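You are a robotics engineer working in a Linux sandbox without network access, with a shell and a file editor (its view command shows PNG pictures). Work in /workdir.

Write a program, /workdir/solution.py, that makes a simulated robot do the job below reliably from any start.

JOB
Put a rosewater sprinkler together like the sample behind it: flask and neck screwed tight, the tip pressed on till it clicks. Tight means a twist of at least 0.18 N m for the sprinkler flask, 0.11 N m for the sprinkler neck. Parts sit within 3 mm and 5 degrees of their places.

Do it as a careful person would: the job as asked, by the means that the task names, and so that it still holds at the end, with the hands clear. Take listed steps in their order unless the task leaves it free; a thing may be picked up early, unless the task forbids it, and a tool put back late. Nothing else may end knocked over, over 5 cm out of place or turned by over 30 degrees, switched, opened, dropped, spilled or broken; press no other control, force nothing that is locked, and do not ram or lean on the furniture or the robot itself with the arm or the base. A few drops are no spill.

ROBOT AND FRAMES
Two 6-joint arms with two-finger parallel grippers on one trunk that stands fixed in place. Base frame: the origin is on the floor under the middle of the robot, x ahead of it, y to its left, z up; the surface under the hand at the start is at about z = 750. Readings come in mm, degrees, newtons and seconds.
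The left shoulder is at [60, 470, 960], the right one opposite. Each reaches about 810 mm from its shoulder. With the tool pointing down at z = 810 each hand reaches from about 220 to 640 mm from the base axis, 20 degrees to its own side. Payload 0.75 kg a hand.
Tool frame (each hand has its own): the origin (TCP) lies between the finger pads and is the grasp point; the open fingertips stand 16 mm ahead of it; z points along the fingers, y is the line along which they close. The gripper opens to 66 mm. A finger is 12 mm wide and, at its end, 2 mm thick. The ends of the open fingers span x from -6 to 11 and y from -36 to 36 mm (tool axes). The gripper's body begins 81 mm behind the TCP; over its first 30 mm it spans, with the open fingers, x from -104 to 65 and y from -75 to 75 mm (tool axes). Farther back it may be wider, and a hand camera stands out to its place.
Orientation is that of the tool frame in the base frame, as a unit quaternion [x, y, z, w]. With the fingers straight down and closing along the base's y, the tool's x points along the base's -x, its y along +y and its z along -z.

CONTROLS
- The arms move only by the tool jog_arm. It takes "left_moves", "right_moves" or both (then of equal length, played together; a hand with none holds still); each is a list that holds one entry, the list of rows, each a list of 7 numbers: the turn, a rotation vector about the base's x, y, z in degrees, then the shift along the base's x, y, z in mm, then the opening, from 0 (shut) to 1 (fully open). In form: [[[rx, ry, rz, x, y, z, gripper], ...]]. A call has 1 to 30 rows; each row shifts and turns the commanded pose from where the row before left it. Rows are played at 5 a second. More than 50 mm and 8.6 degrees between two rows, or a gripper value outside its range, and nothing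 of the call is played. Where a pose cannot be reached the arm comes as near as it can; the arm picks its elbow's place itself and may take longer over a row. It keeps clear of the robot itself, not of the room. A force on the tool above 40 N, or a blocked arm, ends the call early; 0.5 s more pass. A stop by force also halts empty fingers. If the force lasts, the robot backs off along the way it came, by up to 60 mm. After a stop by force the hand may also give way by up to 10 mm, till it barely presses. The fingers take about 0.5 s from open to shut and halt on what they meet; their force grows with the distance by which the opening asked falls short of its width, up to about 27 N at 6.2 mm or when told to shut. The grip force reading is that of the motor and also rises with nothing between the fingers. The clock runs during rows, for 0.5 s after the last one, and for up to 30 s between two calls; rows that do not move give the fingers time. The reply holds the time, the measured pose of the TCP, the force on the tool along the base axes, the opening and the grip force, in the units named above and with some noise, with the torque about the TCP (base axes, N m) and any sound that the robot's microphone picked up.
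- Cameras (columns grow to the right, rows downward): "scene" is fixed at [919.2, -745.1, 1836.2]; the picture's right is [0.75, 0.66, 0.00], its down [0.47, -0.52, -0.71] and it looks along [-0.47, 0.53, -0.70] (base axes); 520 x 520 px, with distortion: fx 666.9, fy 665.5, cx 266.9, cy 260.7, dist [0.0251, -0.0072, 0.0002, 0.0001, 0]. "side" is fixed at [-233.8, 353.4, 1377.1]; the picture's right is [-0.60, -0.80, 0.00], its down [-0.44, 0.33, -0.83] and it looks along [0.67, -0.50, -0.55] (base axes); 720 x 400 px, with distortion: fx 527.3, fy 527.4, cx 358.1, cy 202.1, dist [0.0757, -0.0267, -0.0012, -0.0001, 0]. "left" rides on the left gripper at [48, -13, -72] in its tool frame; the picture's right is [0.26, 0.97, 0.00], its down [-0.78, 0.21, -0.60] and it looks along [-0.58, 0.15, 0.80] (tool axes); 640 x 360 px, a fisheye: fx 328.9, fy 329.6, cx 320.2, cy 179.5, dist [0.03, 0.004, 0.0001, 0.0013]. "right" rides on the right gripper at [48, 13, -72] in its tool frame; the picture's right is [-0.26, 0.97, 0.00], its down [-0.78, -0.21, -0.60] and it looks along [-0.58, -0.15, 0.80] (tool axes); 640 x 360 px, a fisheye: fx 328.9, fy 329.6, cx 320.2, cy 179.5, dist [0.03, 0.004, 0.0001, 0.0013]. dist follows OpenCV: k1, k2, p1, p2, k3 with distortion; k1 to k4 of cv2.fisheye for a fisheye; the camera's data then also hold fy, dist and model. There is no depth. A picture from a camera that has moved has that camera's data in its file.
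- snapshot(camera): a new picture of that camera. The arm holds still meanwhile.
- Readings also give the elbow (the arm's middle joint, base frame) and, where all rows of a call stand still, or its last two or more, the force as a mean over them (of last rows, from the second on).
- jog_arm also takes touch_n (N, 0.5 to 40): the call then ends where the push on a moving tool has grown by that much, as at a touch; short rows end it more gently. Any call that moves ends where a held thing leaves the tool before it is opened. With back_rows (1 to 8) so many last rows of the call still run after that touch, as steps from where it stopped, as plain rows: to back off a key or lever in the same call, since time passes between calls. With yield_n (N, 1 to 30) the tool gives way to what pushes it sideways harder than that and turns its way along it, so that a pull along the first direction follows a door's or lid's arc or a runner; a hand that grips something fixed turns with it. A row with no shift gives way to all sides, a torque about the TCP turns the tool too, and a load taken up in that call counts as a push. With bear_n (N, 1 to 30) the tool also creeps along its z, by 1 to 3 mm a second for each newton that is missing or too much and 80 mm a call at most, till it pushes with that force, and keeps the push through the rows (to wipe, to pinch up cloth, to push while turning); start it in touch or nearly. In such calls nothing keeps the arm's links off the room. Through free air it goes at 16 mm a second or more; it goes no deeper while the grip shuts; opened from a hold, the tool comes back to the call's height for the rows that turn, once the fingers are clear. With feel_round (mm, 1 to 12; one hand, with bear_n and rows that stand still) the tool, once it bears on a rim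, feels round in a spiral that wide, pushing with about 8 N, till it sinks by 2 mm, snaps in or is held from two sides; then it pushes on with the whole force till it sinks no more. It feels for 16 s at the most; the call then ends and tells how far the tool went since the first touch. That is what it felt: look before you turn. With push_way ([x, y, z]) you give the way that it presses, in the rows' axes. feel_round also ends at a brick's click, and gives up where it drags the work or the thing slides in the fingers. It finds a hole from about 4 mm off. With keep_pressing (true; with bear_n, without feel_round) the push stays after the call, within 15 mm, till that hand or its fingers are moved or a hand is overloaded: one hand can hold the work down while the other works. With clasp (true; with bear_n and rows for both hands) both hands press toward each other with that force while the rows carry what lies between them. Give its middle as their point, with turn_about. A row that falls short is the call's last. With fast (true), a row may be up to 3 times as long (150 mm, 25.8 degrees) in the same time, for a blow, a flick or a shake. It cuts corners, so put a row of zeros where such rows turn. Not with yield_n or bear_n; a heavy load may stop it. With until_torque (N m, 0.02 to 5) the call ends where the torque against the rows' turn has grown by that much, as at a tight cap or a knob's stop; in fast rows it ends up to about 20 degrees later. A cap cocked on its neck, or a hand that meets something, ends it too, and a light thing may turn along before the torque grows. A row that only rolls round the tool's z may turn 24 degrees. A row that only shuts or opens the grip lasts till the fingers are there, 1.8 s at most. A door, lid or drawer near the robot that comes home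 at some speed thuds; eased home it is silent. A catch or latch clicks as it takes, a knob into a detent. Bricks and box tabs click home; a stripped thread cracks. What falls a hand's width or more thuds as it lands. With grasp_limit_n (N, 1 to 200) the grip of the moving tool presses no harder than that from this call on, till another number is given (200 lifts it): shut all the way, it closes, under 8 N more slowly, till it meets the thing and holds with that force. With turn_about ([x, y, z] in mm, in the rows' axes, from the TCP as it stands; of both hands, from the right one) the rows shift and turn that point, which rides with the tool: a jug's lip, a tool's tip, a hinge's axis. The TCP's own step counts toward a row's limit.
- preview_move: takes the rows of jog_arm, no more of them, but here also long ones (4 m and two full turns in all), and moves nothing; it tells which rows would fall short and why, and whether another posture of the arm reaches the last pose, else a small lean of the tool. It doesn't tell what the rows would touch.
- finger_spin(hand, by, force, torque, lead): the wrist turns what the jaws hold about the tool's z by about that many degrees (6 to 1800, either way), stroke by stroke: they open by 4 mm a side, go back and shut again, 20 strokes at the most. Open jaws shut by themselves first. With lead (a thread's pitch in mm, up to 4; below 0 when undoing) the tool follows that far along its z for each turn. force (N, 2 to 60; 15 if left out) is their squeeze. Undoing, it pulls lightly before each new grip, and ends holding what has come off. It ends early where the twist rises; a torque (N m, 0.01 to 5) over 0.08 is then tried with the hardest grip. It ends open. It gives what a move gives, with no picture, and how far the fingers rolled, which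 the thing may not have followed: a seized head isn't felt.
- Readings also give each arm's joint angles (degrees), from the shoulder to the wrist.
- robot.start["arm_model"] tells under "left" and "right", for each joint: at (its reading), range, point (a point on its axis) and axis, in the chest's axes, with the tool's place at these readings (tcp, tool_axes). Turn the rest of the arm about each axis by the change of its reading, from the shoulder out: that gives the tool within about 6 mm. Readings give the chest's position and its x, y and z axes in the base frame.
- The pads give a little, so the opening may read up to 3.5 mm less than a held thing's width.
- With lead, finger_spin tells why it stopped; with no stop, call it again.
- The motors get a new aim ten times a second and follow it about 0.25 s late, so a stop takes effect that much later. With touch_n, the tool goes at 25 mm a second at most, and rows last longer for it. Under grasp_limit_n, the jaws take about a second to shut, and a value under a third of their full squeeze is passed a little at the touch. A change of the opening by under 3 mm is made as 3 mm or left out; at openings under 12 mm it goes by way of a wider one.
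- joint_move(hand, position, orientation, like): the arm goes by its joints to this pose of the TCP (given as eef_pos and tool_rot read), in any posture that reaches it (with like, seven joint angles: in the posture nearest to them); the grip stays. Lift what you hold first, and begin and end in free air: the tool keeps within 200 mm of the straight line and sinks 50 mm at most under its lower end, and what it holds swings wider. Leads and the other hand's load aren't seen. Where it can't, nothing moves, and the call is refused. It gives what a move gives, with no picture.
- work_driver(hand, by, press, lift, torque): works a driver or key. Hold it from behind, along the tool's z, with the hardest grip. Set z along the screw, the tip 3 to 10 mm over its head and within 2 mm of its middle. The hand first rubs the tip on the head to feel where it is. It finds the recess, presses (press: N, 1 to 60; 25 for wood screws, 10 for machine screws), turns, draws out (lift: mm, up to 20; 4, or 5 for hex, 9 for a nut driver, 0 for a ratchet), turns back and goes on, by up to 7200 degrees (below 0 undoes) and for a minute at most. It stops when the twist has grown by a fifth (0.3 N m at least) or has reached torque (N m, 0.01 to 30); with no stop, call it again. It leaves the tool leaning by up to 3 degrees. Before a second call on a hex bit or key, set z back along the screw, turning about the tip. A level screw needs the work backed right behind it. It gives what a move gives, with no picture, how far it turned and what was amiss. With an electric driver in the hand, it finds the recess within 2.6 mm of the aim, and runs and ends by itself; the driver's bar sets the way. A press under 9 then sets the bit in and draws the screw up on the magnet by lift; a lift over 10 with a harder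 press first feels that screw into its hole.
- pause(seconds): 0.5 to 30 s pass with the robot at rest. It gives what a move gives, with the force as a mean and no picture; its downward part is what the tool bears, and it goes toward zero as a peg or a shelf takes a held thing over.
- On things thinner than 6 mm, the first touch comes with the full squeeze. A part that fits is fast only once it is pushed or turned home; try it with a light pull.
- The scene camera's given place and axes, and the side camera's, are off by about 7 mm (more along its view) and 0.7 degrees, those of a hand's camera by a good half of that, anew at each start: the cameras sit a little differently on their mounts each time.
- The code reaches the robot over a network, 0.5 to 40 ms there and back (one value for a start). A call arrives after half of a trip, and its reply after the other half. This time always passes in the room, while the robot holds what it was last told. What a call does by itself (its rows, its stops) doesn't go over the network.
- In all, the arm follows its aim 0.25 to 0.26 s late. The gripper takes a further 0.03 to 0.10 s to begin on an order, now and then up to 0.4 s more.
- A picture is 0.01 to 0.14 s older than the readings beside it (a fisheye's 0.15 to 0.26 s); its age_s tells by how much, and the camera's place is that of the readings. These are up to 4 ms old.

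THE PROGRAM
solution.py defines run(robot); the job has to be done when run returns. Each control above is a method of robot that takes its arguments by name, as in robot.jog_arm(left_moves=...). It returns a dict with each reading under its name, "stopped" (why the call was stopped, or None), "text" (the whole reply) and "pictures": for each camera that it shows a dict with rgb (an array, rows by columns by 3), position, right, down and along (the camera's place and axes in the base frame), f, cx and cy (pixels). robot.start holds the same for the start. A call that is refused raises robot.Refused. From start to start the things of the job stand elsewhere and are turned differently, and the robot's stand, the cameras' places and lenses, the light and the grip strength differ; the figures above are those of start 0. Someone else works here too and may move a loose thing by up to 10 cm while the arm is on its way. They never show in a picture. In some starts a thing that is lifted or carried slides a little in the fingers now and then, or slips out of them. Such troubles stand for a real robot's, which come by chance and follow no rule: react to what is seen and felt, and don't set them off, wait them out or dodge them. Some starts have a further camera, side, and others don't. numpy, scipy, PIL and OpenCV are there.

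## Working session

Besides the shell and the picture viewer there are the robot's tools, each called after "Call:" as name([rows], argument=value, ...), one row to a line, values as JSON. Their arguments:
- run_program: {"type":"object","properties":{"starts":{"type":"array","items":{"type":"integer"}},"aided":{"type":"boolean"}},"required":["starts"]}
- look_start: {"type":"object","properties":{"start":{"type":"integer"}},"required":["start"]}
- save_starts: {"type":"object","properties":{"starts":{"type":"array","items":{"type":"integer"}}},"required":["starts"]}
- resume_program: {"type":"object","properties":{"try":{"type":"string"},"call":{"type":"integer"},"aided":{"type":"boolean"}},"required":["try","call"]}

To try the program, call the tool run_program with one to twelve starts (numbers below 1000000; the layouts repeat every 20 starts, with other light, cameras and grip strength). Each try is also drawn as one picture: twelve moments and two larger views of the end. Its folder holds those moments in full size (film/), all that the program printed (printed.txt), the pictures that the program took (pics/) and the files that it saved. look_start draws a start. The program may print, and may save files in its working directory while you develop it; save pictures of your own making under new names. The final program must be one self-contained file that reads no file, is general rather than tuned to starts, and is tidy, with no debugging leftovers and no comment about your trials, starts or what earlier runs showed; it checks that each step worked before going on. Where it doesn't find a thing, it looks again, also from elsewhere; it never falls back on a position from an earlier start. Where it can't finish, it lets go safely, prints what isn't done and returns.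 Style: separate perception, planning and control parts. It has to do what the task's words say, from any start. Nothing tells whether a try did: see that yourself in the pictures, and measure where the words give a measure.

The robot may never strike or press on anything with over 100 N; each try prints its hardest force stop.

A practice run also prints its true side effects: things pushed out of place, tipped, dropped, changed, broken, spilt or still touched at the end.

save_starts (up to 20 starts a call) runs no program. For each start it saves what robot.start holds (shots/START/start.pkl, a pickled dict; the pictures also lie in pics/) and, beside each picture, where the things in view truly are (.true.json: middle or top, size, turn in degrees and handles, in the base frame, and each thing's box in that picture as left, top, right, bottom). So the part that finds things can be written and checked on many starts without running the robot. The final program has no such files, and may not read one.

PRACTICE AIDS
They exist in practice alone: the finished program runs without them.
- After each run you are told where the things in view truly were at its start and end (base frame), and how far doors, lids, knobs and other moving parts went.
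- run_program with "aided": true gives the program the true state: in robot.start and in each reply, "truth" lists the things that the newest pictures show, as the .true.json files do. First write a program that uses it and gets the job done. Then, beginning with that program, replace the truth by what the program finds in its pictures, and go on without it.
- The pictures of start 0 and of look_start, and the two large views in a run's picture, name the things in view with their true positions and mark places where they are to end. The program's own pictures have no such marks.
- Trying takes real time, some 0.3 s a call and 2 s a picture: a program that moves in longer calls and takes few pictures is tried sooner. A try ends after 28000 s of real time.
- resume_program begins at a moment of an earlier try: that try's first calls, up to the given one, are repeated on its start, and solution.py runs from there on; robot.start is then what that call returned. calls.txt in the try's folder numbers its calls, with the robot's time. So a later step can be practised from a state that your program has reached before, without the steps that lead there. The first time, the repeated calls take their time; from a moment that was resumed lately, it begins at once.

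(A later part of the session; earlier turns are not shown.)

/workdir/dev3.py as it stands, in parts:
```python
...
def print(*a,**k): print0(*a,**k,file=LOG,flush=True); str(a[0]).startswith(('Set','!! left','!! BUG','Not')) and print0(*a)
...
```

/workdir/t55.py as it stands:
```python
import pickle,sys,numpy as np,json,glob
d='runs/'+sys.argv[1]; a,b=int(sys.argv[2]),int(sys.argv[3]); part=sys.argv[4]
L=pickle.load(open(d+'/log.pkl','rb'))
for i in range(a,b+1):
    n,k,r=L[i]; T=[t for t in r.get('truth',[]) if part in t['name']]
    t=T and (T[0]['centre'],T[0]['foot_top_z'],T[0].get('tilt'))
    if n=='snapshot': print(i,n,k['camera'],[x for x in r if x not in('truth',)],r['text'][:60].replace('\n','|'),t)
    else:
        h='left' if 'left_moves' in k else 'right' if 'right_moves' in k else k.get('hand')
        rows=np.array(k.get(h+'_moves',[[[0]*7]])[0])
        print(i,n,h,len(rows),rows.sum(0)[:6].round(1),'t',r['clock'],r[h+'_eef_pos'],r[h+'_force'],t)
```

```bash
cd /workdir && awk '/== take flask/{f=1} f' runs/074_start8/dev.txt | grep -v 'head pan' | cut -c1-190 | grep -v '^  look.* r ' | sed -n 1,90p
```

```text
== take flask [412.82 -68.6  809.93] #95
  look 31 #100 l flas:0.38 samp:0.32 fing:0.60 
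  look 32 #102 l smal:0.58 coll:0.25 flas:0.35 samp:0.28 fing:0.65 
  look 33 #104 l smal:0.55 coll:0.23 flas:0.32 samp:0.30 fing:0.63 
  look 34 #109 l smal:0.53 coll:0.22 flas:0.20 samp:0.29 fing:0.58  hold [15.93  0.46 34.31] [-27.25  -0.2 ]
  look 35 #112 l smal:0.60 coll:0.28 flas:0.26 samp:0.26 fing:0.65  hold [16.21  0.04 34.88] [-26.55  -0.07]
== put_on left flask #112
  look 36 #119 l flas:0.25 long:0.50 bead:0.61 fing:0.72  hold [16.89  0.7  32.93] [-26.14  -1.06]
     flask #119 rel [ 0.61 -0.42 98.01] tilt 1.5 z 885.0 roll -3.9 lag -0.8 F [-4.9, 7.5, -1.7] Tz -0.01 gap 55.8 T y37 t1 z848 fy71
  look 38 #122 l flas:0.21 foot:0.47 bead:0.62 fing:0.69  hold [17.08  0.71 32.74] [-26.39  -1.06]
     flask #122 rel [ 1.18 -3.64 82.74] tilt 0.4 z 869.7 roll -5.0 lag -0.6 F [-5.4, 8.3, -1.8] Tz 0.02 gap 55.8 T y37 t1 z832 fy71
  look 40 #125 l flas:0.19 foot:0.43 bead:0.62 fing:0.69  hold [17.14  0.72 32.68] [-26.48  -1.06]
     flask #125 rel [ 1.07 -2.71 75.26] tilt 0.1 z 862.2 roll -5.1 lag -0.3 F [1.0, -1.1, -0.3] Tz 0.0 gap 55.8 T y36 t1 z825 fy71
     flask #127 rel [ 0.1  -1.97 66.46] tilt 0.1 z 853.4 roll -5.1 lag -0.2 F [-1.8, 2.6, 4.4] Tz 0.0 gap 55.8 T y37 t1 z817 fy71
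     flask #128 rel [ 0.68 -2.52 66.24] tilt 0.3 z 853.2 roll -5.0 lag -0.3 F [1.5, -1.3, 4.2] Tz 0.03 gap 55.8 T y37 t1 z817 fy71
     flask #129 rel [ 0.68 -2.52 66.24] tilt 0.3 z 853.2 roll -5.0 lag -0.4 F [3.3, -5.1, 7.7] Tz 0.01 gap 55.8 T y37 t1 z817 fy71
  look 42 #131 l flas:0.16 foot:0.40 bead:0.61 fing:0.67  hold [17.48  0.99 33.06] [-27.17  -1.09]
     flask #131 rel [ 0.87 -3.22 66.5 ] tilt 0.3 z 853.9 roll -5.0 lag -0.4 F [3.3, -5.1, 7.7] Tz 0.01 gap 55.8 T y37 t1 z817 fy71
  look 44 #134 l flas:0.17 foot:0.42 bead:0.63 fing:0.69  hold [18.19  1.02 33.12] [-28.25  -0.98]
     flask #134 rel [-0.27 -0.99 76.93] tilt 2.1 z 864.7 roll -4.9 lag -0.3 F [2.6, -4.1, -7.1] Tz 0.0 gap 55.8 T y36 t1 z828 fy71
  look 46 #137 l flas:0.17 foot:0.45 bead:0.64 fing:0.70  hold [18.36  1.01 32.95] [-28.53  -0.95]
     flask #137 rel [-1.2  -0.8  76.08] tilt 0.8 z 863.8 roll -5.0 lag -0.2 F [9.0, -14.9, -4.8] Tz 0.0 gap 55.8 T y37 t1 z827 fy71
  look 48 #140 l flas:0.17 bead:0.62 fing:0.71  hold [18.46  0.99 32.85] [-28.7   -0.92]
     flask #140 rel [ 0.33 -1.31 74.36] tilt 0.4 z 862.1 roll -4.7 lag -0.5 F [7.4, -11.1, -4.8] Tz 0.0 gap 55.8 T y37 t1 z824 fy71
     flask #142 rel [-0.45 -1.83 65.67] tilt 0.1 z 853.4 roll -4.9 lag -0.6 F [-2.1, 3.5, 3.2] Tz 0.01 gap 55.8 T y37 t2 z816 fy71
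     flask #143 rel [-0.11 -2.37 65.74] tilt 0.2 z 853.5 roll -4.9 lag -0.5 F [0.7, -2.1, 1.4] Tz -0.03 gap 55.8 T y37 t2 z816 fy71
     flask #144 rel [ 0.34 -2.77 65.74] tilt 0.4 z 853.4 roll -4.9 lag -0.5 F [-0.6, 1.8, 3.7] Tz 0.0 gap 55.8 T y37 t1 z816 fy71
  look 50 #146 l flas:0.19 foot:0.41 bead:0.62 fing:0.70  hold [18.85  0.96 32.6 ] [-29.44  -0.83]
     flask #146 rel [-0.27 -3.55 66.34] tilt 0.4 z 854.0 roll -4.9 lag -0.5 F [-0.6, 1.8, 3.7] Tz 0.0 gap 55.8 T y37 t1 z816 fy71
  look 52 #149 l flas:0.18 foot:0.45 bead:0.62 fing:0.72  hold [19.16  0.82 32.41] [-29.99  -0.64]
     flask #149 rel [-1.35 -2.44 78.7 ] tilt 1.5 z 866.4 roll -4.8 lag -0.4 F [0.7, -1.0, -7.3] Tz 0.02 gap 55.8 T y37 t1 z829 fy71
  look 54 #152 l flas:0.19 bead:0.59 fing:0.71  hold [19.18  0.83 32.37] [-30.01  -0.65]
     flask #152 rel [-0.05 -2.75 78.09] tilt 0.4 z 865.7 roll -4.8 lag -0.2 F [9.3, -14.2, -5.5] Tz 0.0 gap 55.8 T y37 t2 z828 fy71
  look 56 #155 l flas:0.18 bead:0.56 fing:0.71  hold [19.2   0.83 32.35] [-30.03  -0.65]
     flask #155 rel [ 0.32 -2.59 73.96] tilt 0.2 z 861.6 roll -4.7 lag -0.2 F [5.0, -8.0, -1.9] Tz -0.01 gap 55.8 T y37 t3 z823 fy71
     flask #159 rel [-0.04 -3.54 66.07] tilt 0.4 z 853.7 roll -4.8 lag -0.1 F [-1.1, 1.6, 3.5] Tz -0.03 gap 55.8 T y37 t3 z816 fy71
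     flask #160 rel [ 0.09 -3.71 66.07] tilt 0.4 z 853.7 roll -4.8 lag -0.0 F [-0.2, -0.3, 3.4] Tz 0.02 gap 55.8 T y37 t2 z816 fy71
     flask #161 rel [-0.21 -3.32 65.96] tilt 0.2 z 853.6 roll -4.7 lag -0.1 F [-2.3, 3.3, 4.6] Tz -0.05 gap 55.8 T y37 t2 z816 fy71
  look 58 #163 l flas:0.20 bead:0.61 fing:0.72  hold [19.42  0.81 32.19] [-30.45  -0.54]
     flask #163 rel [-0.55 -4.22 66.53] tilt 0.3 z 854.1 roll -4.7 lag -0.1 F [-2.3, 3.3, 4.6] Tz -0.05 gap 55.8 T y37 t2 z816 fy71
  look 60 #166 l flas:0.20 bead:0.59 fing:0.71  hold [19.56  0.7  32.11] [-30.74  -0.41]
     flask #166 rel [-1.57 -2.9  77.04] tilt 1.1 z 864.7 roll -4.7 lag -0.2 F [0.2, -0.5, -7.0] Tz -0.04 gap 55.8 T y36 t2 z827 fy71
  look 62 #169 l flas:0.21 bead:0.56 fing:0.71  hold [19.58  0.72 32.07] [-30.73  -0.44]
     flask #169 rel [ 1.18 -0.2  78.  ] tilt 0.3 z 865.6 roll -4.2 lag -0.6 F [8.9, -12.3, -5.3] Tz 0.01 gap 55.8 T y37 t2 z827 fy71
  look 64 #172 l flas:0.21 long:0.46 bead:0.55 fing:0.71  hold [19.59  0.71 32.05] [-30.73  -0.44]
     flask #172 rel [ 0.97 -1.97 75.82] tilt 0.2 z 863.4 roll -4.6 lag -0.5 F [1.6, -2.8, 0.1] Tz -0.03 gap 55.8 T y37 t3 z825 fy71
     flask #174 rel [ 0.89 -1.71 65.9 ] tilt 0.4 z 853.5 roll -4.7 lag -0.2 F [1.1, -0.7, 4.2] Tz 0.04 gap 55.8 T y37 t3 z816 fy71
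     flask #175 rel [ 0.74 -1.58 65.9 ] tilt 0.3 z 853.5 roll -4.6 lag -0.3 F [-4.3, 6.8, -0.6] Tz 0.03 gap 55.8 T y37 t3 z816 fy71
     flask #176 rel [ 0.86 -1.41 65.9 ] tilt 0.2 z 853.5 roll -4.6 lag -0.4 F [-0.7, 0.4, 3.4] Tz 0.03 gap 55.8 T y37 t3 z816 fy71
  look 66 #178 l flas:0.21 bead:0.59 fing:0.71  hold [19.67  0.73 31.98] [-30.84  -0.44]
     flask #178 rel [ 0.8  -2.1  66.63] tilt 0.3 z 854.2 roll -4.6 lag -0.4 F [-0.7, 0.4, 3.4] Tz 0.03 gap 55.8 T y37 t3 z816 fy71
  look 68 #181 l flas:0.24 long:0.50 bead:0.59 fing:0.73  hold [19.64  0.62 31.98] [-30.85  -0.34]
     flask #181 rel [-0.2  -1.04 79.26] tilt 0.2 z 866.8 roll -4.6 lag -0.3 F [-0.6, 0.3, -6.6] Tz -0.06 gap 55.8 T y37 t3 z829 fy71
  look 70 #184 l flas:0.23 long:0.52 bead:0.53 fing:0.71  hold [19.65  0.65 31.95] [-30.83  -0.37]
     flask #184 rel [-2.01 -3.56 81.5 ] tilt 0.2 z 869.0 roll -4.0 lag -0.5 F [7.3, -12.0, -4.6] Tz -0.01 gap 55.8 T y37 t3 z831 fy71
  look 72 #187 l flas:0.21 long:0.49 bead:0.54 fing:0.71  hold [19.65  0.65 31.95] [-30.82  -0.37]
     flask #187 rel [-0.67 -2.8  76.4 ] tilt 0.2 z 863.9 roll -4.5 lag -0.2 F [-0.2, -0.4, 0.0] Tz 0.01 gap 55.8 T y37 t3 z825 fy71
     flask #189 rel [-1.12 -1.77 63.42] tilt 0.2 z 851.0 roll -4.2 lag -0.3 F [-1.1, 1.3, 0.6] Tz -0.03 gap 53.9 T y39 t3 z816 fy71
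     flask #190 rel [-0.11 -2.78 62.42] tilt 0.3 z 850.0 roll -3.9 lag -0.6 F [-1.4, 2.2, 3.7] Tz 0.02 gap 53.9 T y39 t3 z815 fy71
     flask #191 rel [-0.03 -2.99 62.41] tilt 0.4 z 849.9 roll -4.1 lag -0.5 F [0.4, 0.1, 6.0] Tz 0.04 gap 53.9 T y39 t4 z815 fy71
     flask #192 rel [-0.05 -2.88 62.3 ] tilt 0.3 z 849.8 roll -4.5 lag -0.1 F [-1.1, 2.2, 7.5] Tz 0.03 gap 53.9 T y39 t3 z815 fy71
  look 74 #194 l flas:0.16 foot:0.35 bead:0.61 fing:0.71  hold [18.98  1.09 28.05] [-27.38  -0.69]
     flask #194 rel [-0.66 -2.2  66.5 ] tilt 4.3 z 850.4 roll -4.5 lag -0.1 F [-1.1, 2.2, 7.5] Tz 0.03 gap 53.9 T y39 t3 z815 fy71
  look 76 #197 l flas:0.21 bead:0.57 fing:0.71  hold [19.58  0.68 27.34] [-28.01  -0.39]
     flask #197 rel [-3.53 -1.04 77.83] tilt 2.9 z 861.4 roll -4.7 lag -0.1 F [0.7, -0.7, -8.5] Tz 0.0 gap 53.9 T y39 t3 z826 fy71
  look 78 #200 l flas:0.22 foot:0.40 bead:0.60 fing:0.71  hold [19.8   0.6  27.13] [-28.37  -0.28]
     flask #200 rel [-0.18 -1.57 82.15] tilt 0.4 z 865.5 roll -4.1 lag -0.4 F [-8.4, 11.4, -2.4] Tz 0.02 gap 53.9 T y39 t0 z832 fy71
  look 80 #203 l flas:0.22 bead:0.61 fing:0.73  hold [19.91  0.55 27.04] [-28.53  -0.22]
     flask #203 rel [ 1.71 -3.8  75.24] tilt 0.1 z 858.6 roll -4.1 lag -0.7 F [0.0, -0.3, 0.2] Tz -0.01 gap 53.9 T y39 t0 z825 fy71
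     flask #208 rel [ 1.46 -3.22 65.93] tilt 0.3 z 849.3 roll -4.6 lag -0.1 F [0.3, 0.6, 3.1] Tz 0.0 gap 53.9 T y39 t1 z817 fy71
     flask #209 rel [ 1.71 -3.59 65.91] tilt 0.4 z 849.3 roll -4.6 lag -0.1 F [1.8, -2.1, 3.6] Tz 0.01 gap 53.9 T y39 t1 z816 fy71
     flask #210 rel [ 1.44 -3.21 65.82] tilt 0.3 z 849.2 roll -4.6 lag -0.1 F [-3.8, 7.9, 4.8] Tz 0.01 gap 53.9 T y39 t1 z817 fy71
  look 82 #212 l flas:0.21 bead:0.60 fing:0.71  hold [20.11  0.46 26.81] [-28.79  -0.13]
     flask #212 rel [ 1.48 -4.03 66.69] tilt 0.2 z 850.0 roll -4.6 lag -0.1 F [-3.8, 7.9, 4.8] Tz 0.01 gap 53.9 T y39 t1 z817 fy71
  look 84 #215 l flas:0.21 bead:0.59 fing:0.71  hold [20.25  0.38 26.68] [-29.05  -0.04]
     flask #215 rel [ 0.76 -3.2  77.7 ] tilt 0.7 z 861.0 roll -4.7 lag -0.4 F [0.9, -1.0, -8.2] Tz -0.03 gap 53.9 T y39 t0 z828 fy71
!! rounds flask 6.25
Setback: the left hand has no proper grip on the flask.
== withdraw #216
== set_down left flask #222
  look 86 #224 l flas:0.05 samp:0.30 long:0.53 tip:0.38 fing:0.44  hold [20.45  0.35 43.93] [-35.53   4.44]
     flask #225 rel [108.04  63.13  34.95] tilt 0.3 z 832.0 roll 5.3 lag -0.8 F [10.4, -11.3, -6.2] Tz 0.02 gap 53.1 lag -4.9 at 40 T y51 t10 z794 fy71
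     flask #226 rel [107.62  62.73  33.89] tilt 0.1 z 830.9 roll 5.4 lag -0.8 F [8.8, -10.5, -6.0] Tz 0.04 gap 53.1 lag -2.0 at 36 T y51 t11 z793 fy71
     flask #227 rel [108.52  62.22  33.39] tilt 0.4 z 830.3 roll 5.4 lag -0.6 F [0.8, -1.2, 0.4] Tz 0.01 gap 53.1 lag 1.4 at 32 T y51 t11 z793 fy71
     flask #228 rel [108.71  63.34  27.64] tilt 0.1 z 824.6 roll 5.7 lag -0.6 F [-1.4, 2.3, 0.0] Tz 0.05 gap 53.1 lag -0.3 at 28 T y51 t11 z787 fy71
     flask #229 rel [108.07  62.39  24.55] tilt 0.2 z 821.5 roll 6.3 lag -1.0 F [0.5, 0.1, 0.8] Tz 0.04 gap 53.1 lag 0.6 at 24 T y51 t11 z784 fy71
     flask #230 rel [107.75  61.78  20.68] tilt 0.3 z 817.6 roll 6.1 lag -0.7 F [-0.3, 0.6, 1.1] Tz 0.06 gap 53.1 lag 0.7 at 20 T y51 t11 z780 fy71
     flask #231 rel [108.25  62.09  16.89] tilt 0.3 z 813.8 roll 6.2 lag -0.5 F [0.8, -2.4, 1.1] Tz 0.06 gap 53.1 lag 0.9 at 16 T y51 t11 z776 fy71
     flask #232 rel [107.2   63.38  11.2 ] tilt 0.2 z 808.2 roll 6.5 lag -0.3 F [-4.2, 5.7, 0.5] Tz 0.02 gap 53.1 lag -0.7 at 12 T y51 t11 z770 fy71
     flask #233 rel [107.22  63.33   7.93] tilt 0.2 z 805.0 roll 6.7 lag -0.3 F [-2.8, 3.5, 0.7] Tz 0.04 gap 53.1 lag 0.0 at 8 T y51 t11 z767 fy71
```

```bash
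cd /workdir && cat tools.py | head -30; python - <<'E'
import cv2,numpy as np
d='runs/074_start8/'
I=[cv2.imread(d+'o%02d.jpg'%k) for k in (40,41,72,73)]
print(I[0].shape)
cv2.imwrite('v/a.png',np.vstack([np.hstack(I[:2]),np.hstack(I[2:])]))
E
```

```text
import pickle, json, glob, numpy as np, cv2
def load(s): return pickle.load(open(f'/workdir/shots/{s}/start.pkl','rb'))
def truth(s):
    th={}
    for f in glob.glob(f'/workdir/shots/{s}/pics/*.true.json'):
        for t in json.load(open(f))['things']: th[t['name']]=t
    return th
def boxes(s,cam):
    return {t['name']:t.get('box') for t in json.load(open(f'/workdir/shots/{s}/pics/000_{cam}.true.json'))['things']}
def save(name,rgb): cv2.imwrite('/workdir/v/'+name+'.png',cv2.cvtColor(np.ascontiguousarray(rgb),cv2.COLOR_RGB2BGR))
def grid(ims,n):
    h=max(i.shape[0] for i in ims); w=max(i.shape[1] for i in ims)
    rows=(len(ims)+n-1)//n
    out=np.zeros((rows*h,n*w,3),np.uint8)
    for k,i in enumerate(ims):
        if i.ndim==2: i=np.dstack([i]*3)
        out[k//n*h:k//n*h+i.shape[0],k%n*w:k%n*w+i.shape[1]]=i
    return out
def plot(series,w=900,h=150):
    im=np.full((h,w,3),255,np.uint8); lo=min(np.min(s) for s in series); hi=max(np.max(s) for s in series)+1e-9
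    for s,col in zip(series,[(255,0,0),(0,0,255),(0,150,0),(0,0,0),(200,120,0),(150,0,150)]):
        P=np.c_[np.linspace(40,w-1,len(s)),(hi-np.array(s))/(hi-lo)*(h-10)+5].astype(np.int32); cv2.polylines(im,[P],False,col,1,cv2.LINE_AA)
    cv2.putText(im,'%.2f'%hi,(0,12),0,.4,(0,0,0)); cv2.putText(im,'%.2f'%lo,(0,h-3),0,.4,(0,0,0)); im[-1]=0
    return im
(360, 640, 3)
```

View /workdir/v/a.png

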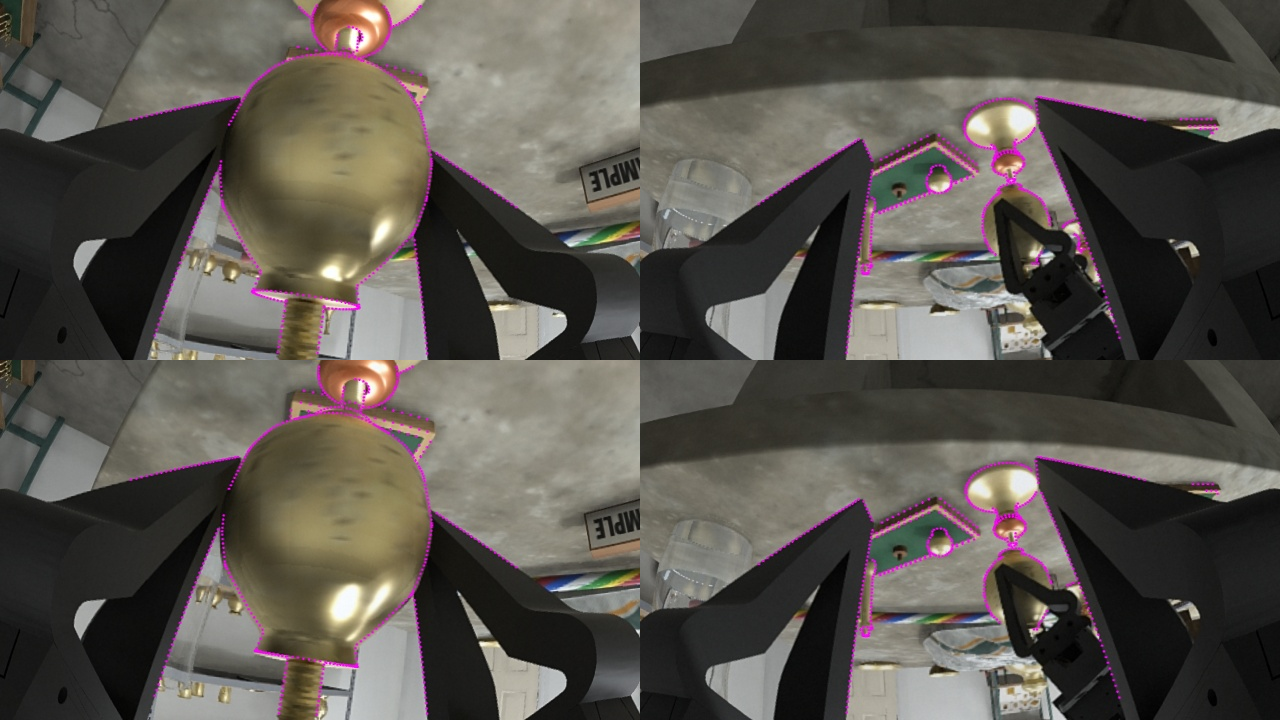

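```bash
cd /workdir && awk '/examine flask \(\[514/{f=1} f' runs/074_start8/dev.txt | grep -v 'head pan' | cut -c1-190 | sed -n 1,24p; python t55.py 074_start8 284 300 flask | cut -c1-200
```

```text
!! examine flask ([514.0, -0.0, 796.0], 0, None) T [512.0, -1.0, 796.0] 0 3pics #277
== stand_up flask #277
== take flask [413.44 -69.4  809.91] #277
  look 98 #280 l samp:0.32 long:0.52 tip:0.43 flas:0.41 fing:0.61 
  look 99 #282 l samp:0.24 foot:0.46 long:0.50 tip:0.28 flas:0.36 fing:0.61 
  look 100 #284 l samp:0.34 foot:0.45 long:0.51 flas:0.33 fing:0.61 
  look 101 #290 l samp:0.25 foot:0.44 long:0.50 flas:0.31 fing:0.63  hold [16.42  0.26 35.37] [-25.92  -0.26]
!! slid flask [ 7.7 -0.1 13.7] 2deg #293
  look 102 #293 l samp:0.33 foot:0.47 long:0.51 bead:0.44 tip:0.30 flas:0.35 fing:0.65  hold [23.28 -0.27 49.52] [-24.6   0.4]
== put_on left flask #293
   !#294 heard: thud | stopped in row 11 (left hand): the held thing left the tool; the commanded pose is now the measured one
!! rounds flask 0.0
Setback: the left arm was stopped: stopped in row 11 (left hand): the held thing left the tool; the commanded pose is now the measured one.
== withdraw #294
== survey #301
  look 103 #303 l smal:0.50 samp:0.25 foot:0.27 bead:0.53 
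  look 104 #305 l smal:0.52 coll:0.27 foot:0.34 
  look 105 #309 r smal:0.48 foot:0.27 long:0.39 neck:0.41 tip:0.38 fing:0.66 
  look 106 #311 r smal:0.37 samp:0.29 foot:0.35 long:0.39 bead:0.50 tip:0.35 fing:0.61 
  look 107 #316 r smal:0.41 samp:0.21 foot:0.28 long:0.50 neck:0.47 tip:0.31 fing:0.67 
  look 108 #318 r smal:0.51 coll:0.27 foot:0.33 long:0.46 neck:0.43 bead:0.51 tip:0.46 fing:0.67 
  look 109 #322 l smal:0.51 coll:0.35 samp:0.26 foot:0.36 long:0.58 bead:0.50 tip:0.41 
  look 110 #325 l smal:0.61 coll:0.44 samp:0.25 long:0.39 neck:0.41 tip:0.43 
Setback: the flask is not found.
284 snapshot left ['stopped', 'text', 'taken'] taken ([512.0, -1.0, 796.0], [750.0, 842.0], 0)
285 jog_arm left 4 [-0.3 -0.7 -0.3  1.8 -3.4 -1.9] t 565.9 [511.6, 0.7, 788.3] [-7.6, 7.4, 2.1] ([512.0, -1.0, 796.0], [750.0, 842.0], 0)
286 jog_arm left 1 [ 0.3  0.4  0.1 -3.2  1.2  1.6] t 566.7 [511.5, 0.6, 788.2] [4.2, -3.6, -0.2] ([512.0, -1.0, 796.0], [750.0, 842.0], 0)
287 jog_arm left 1 [-0.1 -0.   0.1  0.5  0.2  1.4] t 567.4 [509.9, 2.0, 785.6] [5.4, -4.4, 0.6] ([512.0, -1.0, 796.0], [750.0, 842.0], 0)
288 jog_arm left 2 [-0.7 -0.6  0.1  3.3 -2.8  5.2] t 568.4 [510.5, 1.3, 787.8] [-5.4, 6.1, 1.7] ([512.0, -1.0, 796.0], [750.0, 842.0], 0)
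289 jog_arm left 4 [0. 0. 0. 0. 0. 0.] t 569.9 [510.9, 1.4, 788.0] [-1.4, 1.1, -0.5] ([512.0, -1.0, 796.0], [750.0, 842.0], 0)
290 snapshot left ['stopped', 'text', 'taken'] taken ([512.0, -1.0, 796.0], [750.0, 842.0], 0)
291 jog_arm left 7 [-0.5 -0.3  0.3  0.6 -0.6 30.7] t 573.9 [508.1, 3.5, 796.2] [0.4, -2.3, -7.9] ([509.0, 2.0, 804.0], [757.0, 851.0], 1)
292 jog_arm left 8 [ 0.1 -0.1  0.   0.2  1.  14. ] t 576.1 [508.4, 3.5, 811.1] [1.7, -1.6, -7.0] ([509.0, 2.0, 804.0], [757.0, 850.0], 1)
293 snapshot left ['stopped', 'text', 'taken'] taken ([509.0, 2.0, 804.0], [757.0, 850.0], 1)
294 jog_arm left 11 [   1.7    0.9  -11.3 -104.7  -69.5   82.3] t 581.8 [408.8, -69.8, 903.8] [0.0, -0.7, 0.3] ([187.0, -5.0, 81.0], [24.0, 138.0], 61)
295 jog_arm left 2 [ 0.  0. -0.  0. -0. -0.] t 582.7 [408.8, -69.8, 903.8] [1.5, -0.7, 0.0] ([181.0, 11.0, 74.0], [31.0, 116.0], 93)
296 jog_arm left 4 [0. 0. 0. 0. 0. 0.] t 584.2 [408.8, -69.7, 903.7] [0.7, -0.6, 0.0] ([181.0, 11.0, 74.0], [31.0, 116.0], 93)
297 jog_arm right 2 [-0.1  0.  -0.1  0.4 -0.3 -0.7] t 585.2 [251.9, -309.0, 1086.3] [0.7, -0.1, 0.4] ([181.0, 11.0, 74.0], [31.0, 116.0], 93)
298 jog_arm right 4 [0. 0. 0. 0. 0. 0.] t 586.5 [252.0, -309.0, 1086.2] [0.3, 0.3, 1.0] ([181.0, 11.0, 74.0], [31.0, 116.0], 93)
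299 jog_arm left 30 [ 13.5  11.8  12.3 -88.7 269.9 156.5] t 593.1 [322.8, 194.5, 1066.0] [5.0, -6.2, 2.1] ([181.0, 11.0, 74.0], [31.0, 116.0], 93)
300 jog_arm left 14 [  4.9   5.4   4.8 -75.  105.1  11.7] t 596.5 [248.7, 301.1, 1083.9] [4.1, -4.0, 1.9] ([181.0, 11.0, 74.0], [31.0, 116.0], 93)
```

```bash
cd /workdir && awk '/== take flask/{f=1} f' runs/074_start2/dev.txt | grep -v 'head pan' | cut -c1-190 | grep -v '^  look.* r ' | sed -n 1,52p; python t55.py 074_start2 116 130 flask | cut -c1-200
```

```text
== take flask [338.85  56.5  809.93] #101
  look 32 #107 l smal:0.52 coll:0.32 flas:0.37 samp:0.32 fing:0.54 
  look 33 #109 l smal:0.50 coll:0.17 flas:0.39 fing:0.54 
  look 34 #111 l smal:0.49 coll:0.12 flas:0.31 fing:0.52 
  look 35 #115 l smal:0.49 coll:0.12 flas:0.32 fing:0.52  hold [ 0.73 -0.06 37.66] [ 0.68 -0.16]
  look 36 #118 l smal:0.55 flas:0.34 samp:0.35 fing:0.58  hold [ 0.56 -0.06 37.63] [ 0.88 -0.17]
== put_on left flask #118
   !#119 stopped in row 10 (left hand): the held thing left the tool; the commanded pose is now the measured one
!! rounds flask 0.0
Setback: the left arm was stopped: stopped in row 10 (left hand): the held thing left the tool; the commanded pose is now the measured one.
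== withdraw #119
== set_down left flask #123
!! slid flask [ 5.1  0.2 12.6] 12deg #126
  look 37 #126 l smal:0.48 coll:0.27 flas:0.26 samp:0.15  hold [12.38  1.03 80.55] [-12.14  -1.11]
     flask #127 rel [ -5.1  231.06  55.13] tilt 2.1 z 886.3 roll -55.9 lag -0.1 F [5.5, -3.3, -4.2] Tz -0.04 gap 24.9 lag 15.0 at 40 T y89 t2 z804 fy144
     flask #127 rel [ -5.1  231.06  55.13] tilt 2.1 z 886.3 roll -55.9 lag -0.1 F [5.5, -3.3, -4.2] Tz -0.04 gap 24.9 SET DOWN T y89 t2 z804 fy144
   MOVED #128 flask [326.0, 285.0, 851.0] [329.0, 284.0, 859.0] -1.0 2 hand [ 1.  6. 45.]
   MOVED #129 flask [329.0, 284.0, 859.0] [367.0, 285.0, 784.0] 0.0 68 hand [-1.  6. 40.]
== survey #131
  look 38 #133 l smal:0.37 coll:0.27 flas:0.06 long:0.48 neck:0.38 bead:0.54 tip:0.36 samp:0.30 foot:0.40 fing:0.63 
  look 39 #135 l smal:0.29 coll:0.21 flas:0.02 long:0.50 bead:0.51 tip:0.39 samp:0.29 foot:0.40 fing:0.59 
  look 44 #150 l smal:0.40 coll:0.29 flas:0.02 long:0.53 bead:0.60 tip:0.33 samp:0.25 foot:0.33 fing:0.51 
  look 45 #153 l smal:0.53 coll:0.39 long:0.38 neck:0.40 samp:0.25 fing:0.55 
  look 46 #156 l smal:0.38 coll:0.33 flas:0.05 long:0.44 foot:0.28 fing:0.57 
  look 47 #159 l smal:0.51 coll:0.26 flas:0.26 fing:0.61 
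  look 48 #161 l smal:0.45 long:0.50 bead:0.50 samp:0.28 foot:0.29 flas:0.25 fing:0.56 
  look 49 #164 l smal:0.46 coll:0.33 long:0.30 neck:0.28 samp:0.23 foot:0.22 flas:0.18 fing:0.42 
  look 50 #167 l smal:0.52 samp:0.22 foot:0.40 flas:0.20 fing:0.56 
!! examine flask ([373.0, 286.0, 784.0], 67, None) T [367.0, 285.0, 784.0] 68 4pics #167
== stand_up flask #167
== take flask [340.17  55.58 809.91] #167
  look 51 #170 l smal:0.54 foot:0.42 flas:0.36 fing:0.58 
  look 52 #172 l smal:0.55 flas:0.33 fing:0.53 
  look 53 #174 l smal:0.52 flas:0.29 fing:0.47 
  look 54 #180 l smal:0.52 flas:0.26 fing:0.47  hold [23.44 -0.13 28.97] [-39.74   0.1 ]
!! slid flask [-5.   0.1 14. ] 9deg #183
  look 55 #183 l smal:0.56 flas:0.32 fing:0.52  hold [22.01  0.37 38.84] [-45.63  -0.59]
== put_on left flask #183
  look 56 #189 l long:0.38 neck:0.44 tip:0.28 flas:0.35 fing:0.49  hold [22.29  0.58 38.88] [-45.77  -0.74]
     flask #189 rel [-2.27  2.42 91.68] tilt 1.3 z 883.1 roll -116.9 lag -0.1 F [-0.6, 1.2, -1.5] Tz -0.12 gap 55.7 T y-46 t2 z840 fy144
  look 58 #192 l long:0.36 neck:0.43 tip:0.25 flas:0.36 fing:0.48  hold [22.32  0.54 38.75] [-45.85  -0.71]
     flask #192 rel [ 0.5  -2.81 80.19] tilt 0.4 z 871.4 roll -118.5 lag -0.3 F [-7.3, 5.6, -0.5] Tz -0.19 gap 55.7 T y-46 t1 z829 fy144
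  look 60 #195 l long:0.38 neck:0.45 tip:0.26 flas:0.38 fing:0.50  hold [22.34  0.53 38.69] [-45.89  -0.7 ]
     flask #195 rel [ 0.24 -4.7  73.33] tilt 0.1 z 864.3 roll -119.7 lag -0.1 F [2.0, -1.7, 0.9] Tz -0.14 gap 55.7 T y-46 t0 z823 fy144
     flask #200 rel [ 0.16 -2.47 66.03] tilt 0.1 z 857.0 roll -120.4 lag -0.4 F [-7.9, 6.1, 3.7] Tz -0.15 gap 55.7 T y-46 t0 z817 fy144
     flask #201 rel [ 0.48 -2.83 66.13] tilt 0.5 z 857.0 roll -120.9 lag 0.1 F [2.8, 0.6, 4.4] Tz -0.21 gap 55.7 T y-46 t0 z817 fy144
     flask #202 rel [ 0.25 -2.85 66.06] tilt 0.6 z 856.9 roll -120.9 lag 0.3 F [-2.2, 1.0, 6.9] Tz 0.09 gap 55.7 T y-46 t0 z817 fy144
  look 62 #204 l long:0.38 neck:0.46 bead:0.58 tip:0.27 flas:0.38 fing:0.50  hold [22.45  0.58 38.55] [-46.08  -0.75]
     flask #204 rel [-0.32 -4.19 67.03] tilt 0.3 z 857.9 roll -120.8 lag 0.2 F [-2.2, 1.0, 6.9] Tz 0.09 gap 55.7 T y-46 t0 z817 fy144
  look 64 #207 l long:0.38 neck:0.43 tip:0.26 flas:0.35 fing:0.50  hold [22.54  0.63 38.48] [-46.25  -0.78]
     flask #207 rel [ 0.7  -5.56 82.06] tilt 0.1 z 872.9 roll -118.8 lag -0.1 F [0.3, -1.0, -7.3] Tz 0.23 gap 55.4 T y-45 t0 z832 fy144
  look 66 #210 l long:0.37 neck:0.44 tip:0.26 flas:0.34 fing:0.50  hold [22.6   0.61 38.41] [-46.32  -0.76]
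116 jog_arm left 7 [-0.9 -1.8 -0.1  6.9 -4.  33.9] t 246.7 [426.7, 289.1, 820.3] [-0.7, 0.2, -8.3] ([427.0, 287.0, 827.0], [780.0, 873.0], 0)
117 jog_arm left 6 [-0.2  0.1 -0.3 -1.3 -1.3 14.2] t 248.4 [426.2, 287.4, 834.8] [0.0, 0.1, -7.4] ([426.0, 286.0, 841.0], [795.0, 887.0], 0)
118 snapshot left ['stopped', 'text', 'taken'] taken ([426.0, 286.0, 841.0], [795.0, 887.0], 0)
119 jog_arm left 30 [   2.     3.2    6.8  -72.5 -162.7  -10.5] t 252.8 [415.9, 241.6, 843.3] [6.4, -2.6, 9.1] ([416.0, 243.0, 809.0], [754.0, 864.0], 20)
120 jog_arm left 4 [-0.6 -0.8 -0.2  1.8 -1.4 27.5] t 254.1 [409.2, 245.8, 850.9] [0.3, 0.0, -6.8] ([409.0, 246.0, 813.0], [760.0, 867.0], 15)
121 jog_arm left 4 [ 0.9  1.7  0.4 -6.6  4.3 -0.2] t 255.4 [403.6, 248.3, 853.9] [2.9, -1.3, -6.0] ([403.0, 249.0, 816.0], [762.0, 870.0], 16)
122 jog_arm right 2 [-0.   0.2  0.1  0.1  0.8 -0.1] t 256.4 [245.4, -309.4, 1086.0] [-0.9, 0.0, 0.1] ([403.0, 249.0, 816.0], [762.0, 870.0], 16)
123 jog_arm right 4 [0. 0. 0. 0. 0. 0.] t 257.9 [245.5, -309.3, 1086.0] [-0.9, -0.1, 0.0] ([403.0, 249.0, 816.0], [762.0, 871.0], 16)
124 jog_arm left 18 [  1.2   0.7  -9.9 -94.7  49.6 -11. ] t 262.1 [312.7, 295.6, 854.9] [1.1, -1.0, -0.6] ([313.0, 297.0, 817.0], [764.0, 871.0], 15)
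125 joint_move left 1 [0 0 0 0 0 0] t 262.8 [313.6, 295.4, 857.7] [0.5, 0.5, -7.2] ([314.0, 297.0, 820.0], [766.0, 874.0], 15)
126 snapshot left ['stopped', 'text', 'taken'] taken ([314.0, 297.0, 820.0], [766.0, 874.0], 15)
127 jog_arm left 10 [-14.5  -5.9  -0.4   6.8   0.8  26.5] t 266.5 [324.7, 292.3, 888.9] [5.5, -3.3, -4.2] ([326.0, 285.0, 851.0], [804.0, 898.0], 2)
128 jog_arm left 2 [-0.6 -1.4 -0.9  5.2 -4.7 12.7] t 267.4 [326.8, 290.7, 896.4] [0.2, 0.7, -7.9] ([329.0, 284.0, 859.0], [812.0, 906.0], 2)
129 jog_arm left 4 [0. 0. 0. 0. 0. 0.] t 268.9 [327.8, 290.1, 899.3] [0.4, -0.7, -5.7] ([367.0, 285.0, 784.0], [740.0, 829.0], 68)
130 jog_arm left 30 [ 10.4  11.4  28.3 -89.9   8.8 183.8] t 275.5 [242.4, 297.1, 1082.9] [0.2, 0.3, -4.3] ([367.0, 285.0, 784.0], [740.0, 829.0], 68)
```

```bash
cd /workdir && for f in runs/*/dev.txt; do if grep -qE 'slid |left the tool' $f; then echo -n "$(echo $f | cut -d/ -f2 | sed 's/_start/./'): "; grep -E '^(!! slid|slid |   !#.*left the tool|== take|== screw|== set_down|!! dropped)' $f | sed -E 's/^== take ([a-z]+).*/T\1/; s/^== screw ([a-z]+).*/S\1/; s/^== set_down.*/down/; s/^.*slid ([a-z]+) \[ *([-0-9.]+) +[-0-9.]+ +([-0-9.]+) *\].*(#[0-9]+)/slid(\2,\3)/; s/^   !(#[0-9]+).*/LEFT/; s/^!! dropped.*/DROP/' | tr '\n' ' '; echo; fi; done | grep -v DROP | cut -c1-230
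```

```text
032.0: Tbead Tflask Sflask Tcollar LEFT 
034.12: Tbead LEFT Tbead LEFT Tbead Tflask Sflask Tcollar Tneck 
034.2: Tbead LEFT Tbead Tflask Sflask Tcollar Tneck Sneck Ttip 
034.5: Tbead Tflask LEFT 
034.9: Tbead LEFT 
039.12: Tbead Tflask Sflask Tcollar slid(0.8,5.2) Tneck slid(5.5,6.7) Sneck Ttip 
039.15: Tbead LEFT Tbead LEFT Tbead Tflask Sflask Tcollar Tneck Sneck Ttip 
039.16: Tbead LEFT Tbead LEFT Tbead LEFT Tbead Tbead slid(0.3,1.) Tflask Sflask Tcollar Tneck Sneck Ttip Ttip slid(-0.3,-0.9) down 
039.5: Tbead Tflask Sflask Tcollar LEFT Tcollar Tneck Sneck Ttip 
039.9: Tbead Tflask down Tflask down Tflask down Tflask slid(-0.1,13.) down 
040.12: Tbead Tflask Sflask Tcollar Tneck slid(7.4,10.2) Sneck Ttip 
040.16: Tbead Tflask Sflask Tcollar Tneck slid(5.7,14.5) slid(3.3,8.1) Sneck Ttip LEFT Ttip 
040.9: Tbead slid(0.5,-0.9) Tflask Sflask Tcollar Tneck Sneck Ttip 
043.21: Tbead LEFT Tbead Tflask Sflask Tcollar Tneck slid(6.6,15.1) slid(1.9,4.5) Sneck Ttip 
043.27: Tbead LEFT Tbead slid(0.2,-0.4) Tflask Sflask Tcollar Tneck Sneck Ttip 
048.34: Tbead LEFT Tbead Tflask Sflask Tcollar Tneck Sneck Ttip 
048.38: Tbead slid(0.5,-0.6) Tflask Sflask Tcollar Tneck Sneck Ttip 
057.10: LEFT 
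057.12: LEFT 
060.15: Tbead Tflask LEFT 
068.1: Tflask down slid(-5.4,6.5) Tflask 
068.3: Tflask Tflask down Tflask down slid(8.8,12.6) Tflask Tflask 
069.1: Tflask down Tflask 
069.11: Tflask down Tflask down Tflask down Tflask down Tflask down Tflask 
069.13: Tflask LEFT Tflask 
069.3: Tflask down Tflask 
069.4: Tflask down Tflask 
070.14: Tbead slid(0.7,-1.1) Tflask Sflask Tcollar Tneck Sneck Ttip 
070.15: Tbead slid(0.1,-0.2) Tflask Sflask Tcollar Tneck slid(8.2,14.6) Sneck Ttip 
070.5: Tbead Tflask Sflask Tcollar Tneck slid(0.4,15.4) Sneck Ttip LEFT Ttip 
070.70: Tbead Tflask slid(3.8,16.2) Sflask Tcollar Tneck Sneck Ttip 
073.8: Tbead Tflask Sflask Tcollar LEFT Tcollar Tneck 
074.15: Tbead Tflask down slid(3.8,3.8) Tflask Tflask down Tflask Sflask Tcollar Tneck Sneck Ttip 
074.2: Tbead Tflask LEFT down slid(5.1,12.6) Tflask slid(-5.,14.) down Tflask down Tflask Sflask Tcollar LEFT Tcollar Tneck Sneck Ttip 
074.8: Tbead Tflask down Tflask slid(7.7,13.7) LEFT 
```

```bash
cd /workdir && awk '/== put_on left flask #183/{f=1} f' runs/074_start2/dev.txt | grep -E '^     flask' | sed -n 1,112p | awk '{ $1=""; print }' | sed -E 's/ z [0-9.]+ roll.*gap/ g/; s/T y-?[0-9]+ //; s/ fy.*//; s/rel //; s/tilt /t/' | awk 'NR%8==4||NR%8==7' | paste - - | cut -c1-150;  grep -E '^(   MOVED|== set_down|== take|     flask.*SET|     flask.*lag .* at)' runs/074_start2/dev.txt | sed -n 6,40p | cut -c1-190
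```

```text
 #200 [ 0.16 -2.47 66.03] t0.1 g 55.7 t0 z817	 #204 [-0.32 -4.19 67.03] t0.3 g 55.7 t0 z817
 #216 [-0.42 -3.27 66.17] t0.4 g 55.4 t0 z817	 #222 [-1.61 -5.74 82.78] t0.2 g 55.4 t1 z832
 #235 [-0.07 -3.19 66.08] t0.4 g 55.4 t0 z817	 #243 [-0.52 -1.93 84.55] t0.2 g 55.4 t0 z834
 #254 [ 0.24 -3.72 66.94] t0.4 g 55.4 t0 z817	 #263 [-1.53 -2.79 75.53] t0.3 g 55.4 t1 z825
 #275 [-3.01 -5.26 83.2 ] t0.5 g 55.4 t1 z833	 #285 [-0.49 -2.38 66.19] t0.8 g 55.4 t1 z817
 #295 [-4.12 -0.11 80.09] t0.1 g 55.4 t1 z830	 #302 [-1. -0.78 66.28] t0.7 g 55.2 t1 z817
 #314 [-0.92 -3.92 76.01] t0.3 g 55.2 t1 z825	 #319 [-0.94 -3.75 65.96] t0.5 g 55.2 t1 z817
 #334 [ 1.85 -1.35 66.16] t0.2 g 55.2 t0 z817	 #338 [ 1.13 -2.75 67. ] t0.4 g 55.2 t0 z817
 #353 [-1.43 -2.27 66.21] t0.5 g 55.2 t0 z817	 #359 [-3.54 -2.37 82.85] t0.2 g 55.2 t0 z833
 #369 [ 0.72 -4.02 65.98] t0.6 g 55.2 t0 z817	 #377 [-2.24 -0.22 80.29] t0.3 g 55.2 t1 z830
 #388 [ 0.19 -1.72 66.97] t0.4 g 55.2 t0 z817	 #397 [-1.93 -3.73 74.54] t0.2 g 55.2 t0 z824
 #406 [-2.5 -5.14 82.62] t0.5 g 55.2 t0 z832	 #415 [ 2.11 -2.47 65.99] t0.2 g 55.2 t0 z817
 #425 [-2.65 -0. 82.39] t0.2 g 55.2 t1 z832	 #433 [-0.7 -1.19 66.11] t0.5 g 55.2 t1 z817
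 #445 [-0.24 -4.45 76.45] t0.3 g 55.2 t0 z826	 #452 [-0.27 -4.82 65.95] t0.1 g 55.2 t0 z817
   MOVED #128 flask [326.0, 285.0, 851.0] [329.0, 284.0, 859.0] -1.0 2 hand [ 1.  6. 45.]
   MOVED #129 flask [329.0, 284.0, 859.0] [367.0, 285.0, 784.0] 0.0 68 hand [-1.  6. 40.]
== take flask [340.17  55.58 809.91] #167
== set_down left flask #461
     flask #465 rel [104.48   9.55   4.35] tilt 20.2 z 795.6 roll -115.3 lag -1.1 F [1.3, -1.2, 2.3] Tz -0.11 gap 54.3 SET DOWN T y1 t30 z740 fy144
   MOVED #467 flask [438.0, 44.0, 795.0] [436.0, -13.0, 776.0] -4.0 108 hand [11. 28. 11.]
== take flask #505
== set_down right flask #524
     flask #529 rel [98.54 16.7   5.24] tilt 28.0 z 792.1 roll -117.9 lag -0.8 F [-4.0, -5.4, 7.5] Tz 0.12 gap 55.9 SET DOWN T y174 t31 z738 fy144
   MOVED #531 flask [437.0, 94.0, 795.0] [454.0, 137.0, 775.0] -13.0 108 hand [-3. -6. -8.]
== take flask [339.69  57.27 809.86] #547
== take collar [337.08  62.41 878.53] #737
   MOVED #757 small board [416.0, 245.0, 764.0] [418.0, 250.0, 764.0] 0.0 0 hand [ -41. -110.  158.]
== take collar [337.55  62.08 879.  ] #797
== take neck [338.07  61.76 893.83] #876
== take tip [337.24  61.83 985.94] #1063
   MOVED #1113 tip [331.0, 61.0, 997.0] [331.0, 60.0, 993.0] 0.0 0 hand [ 2. -6.  3.]
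```

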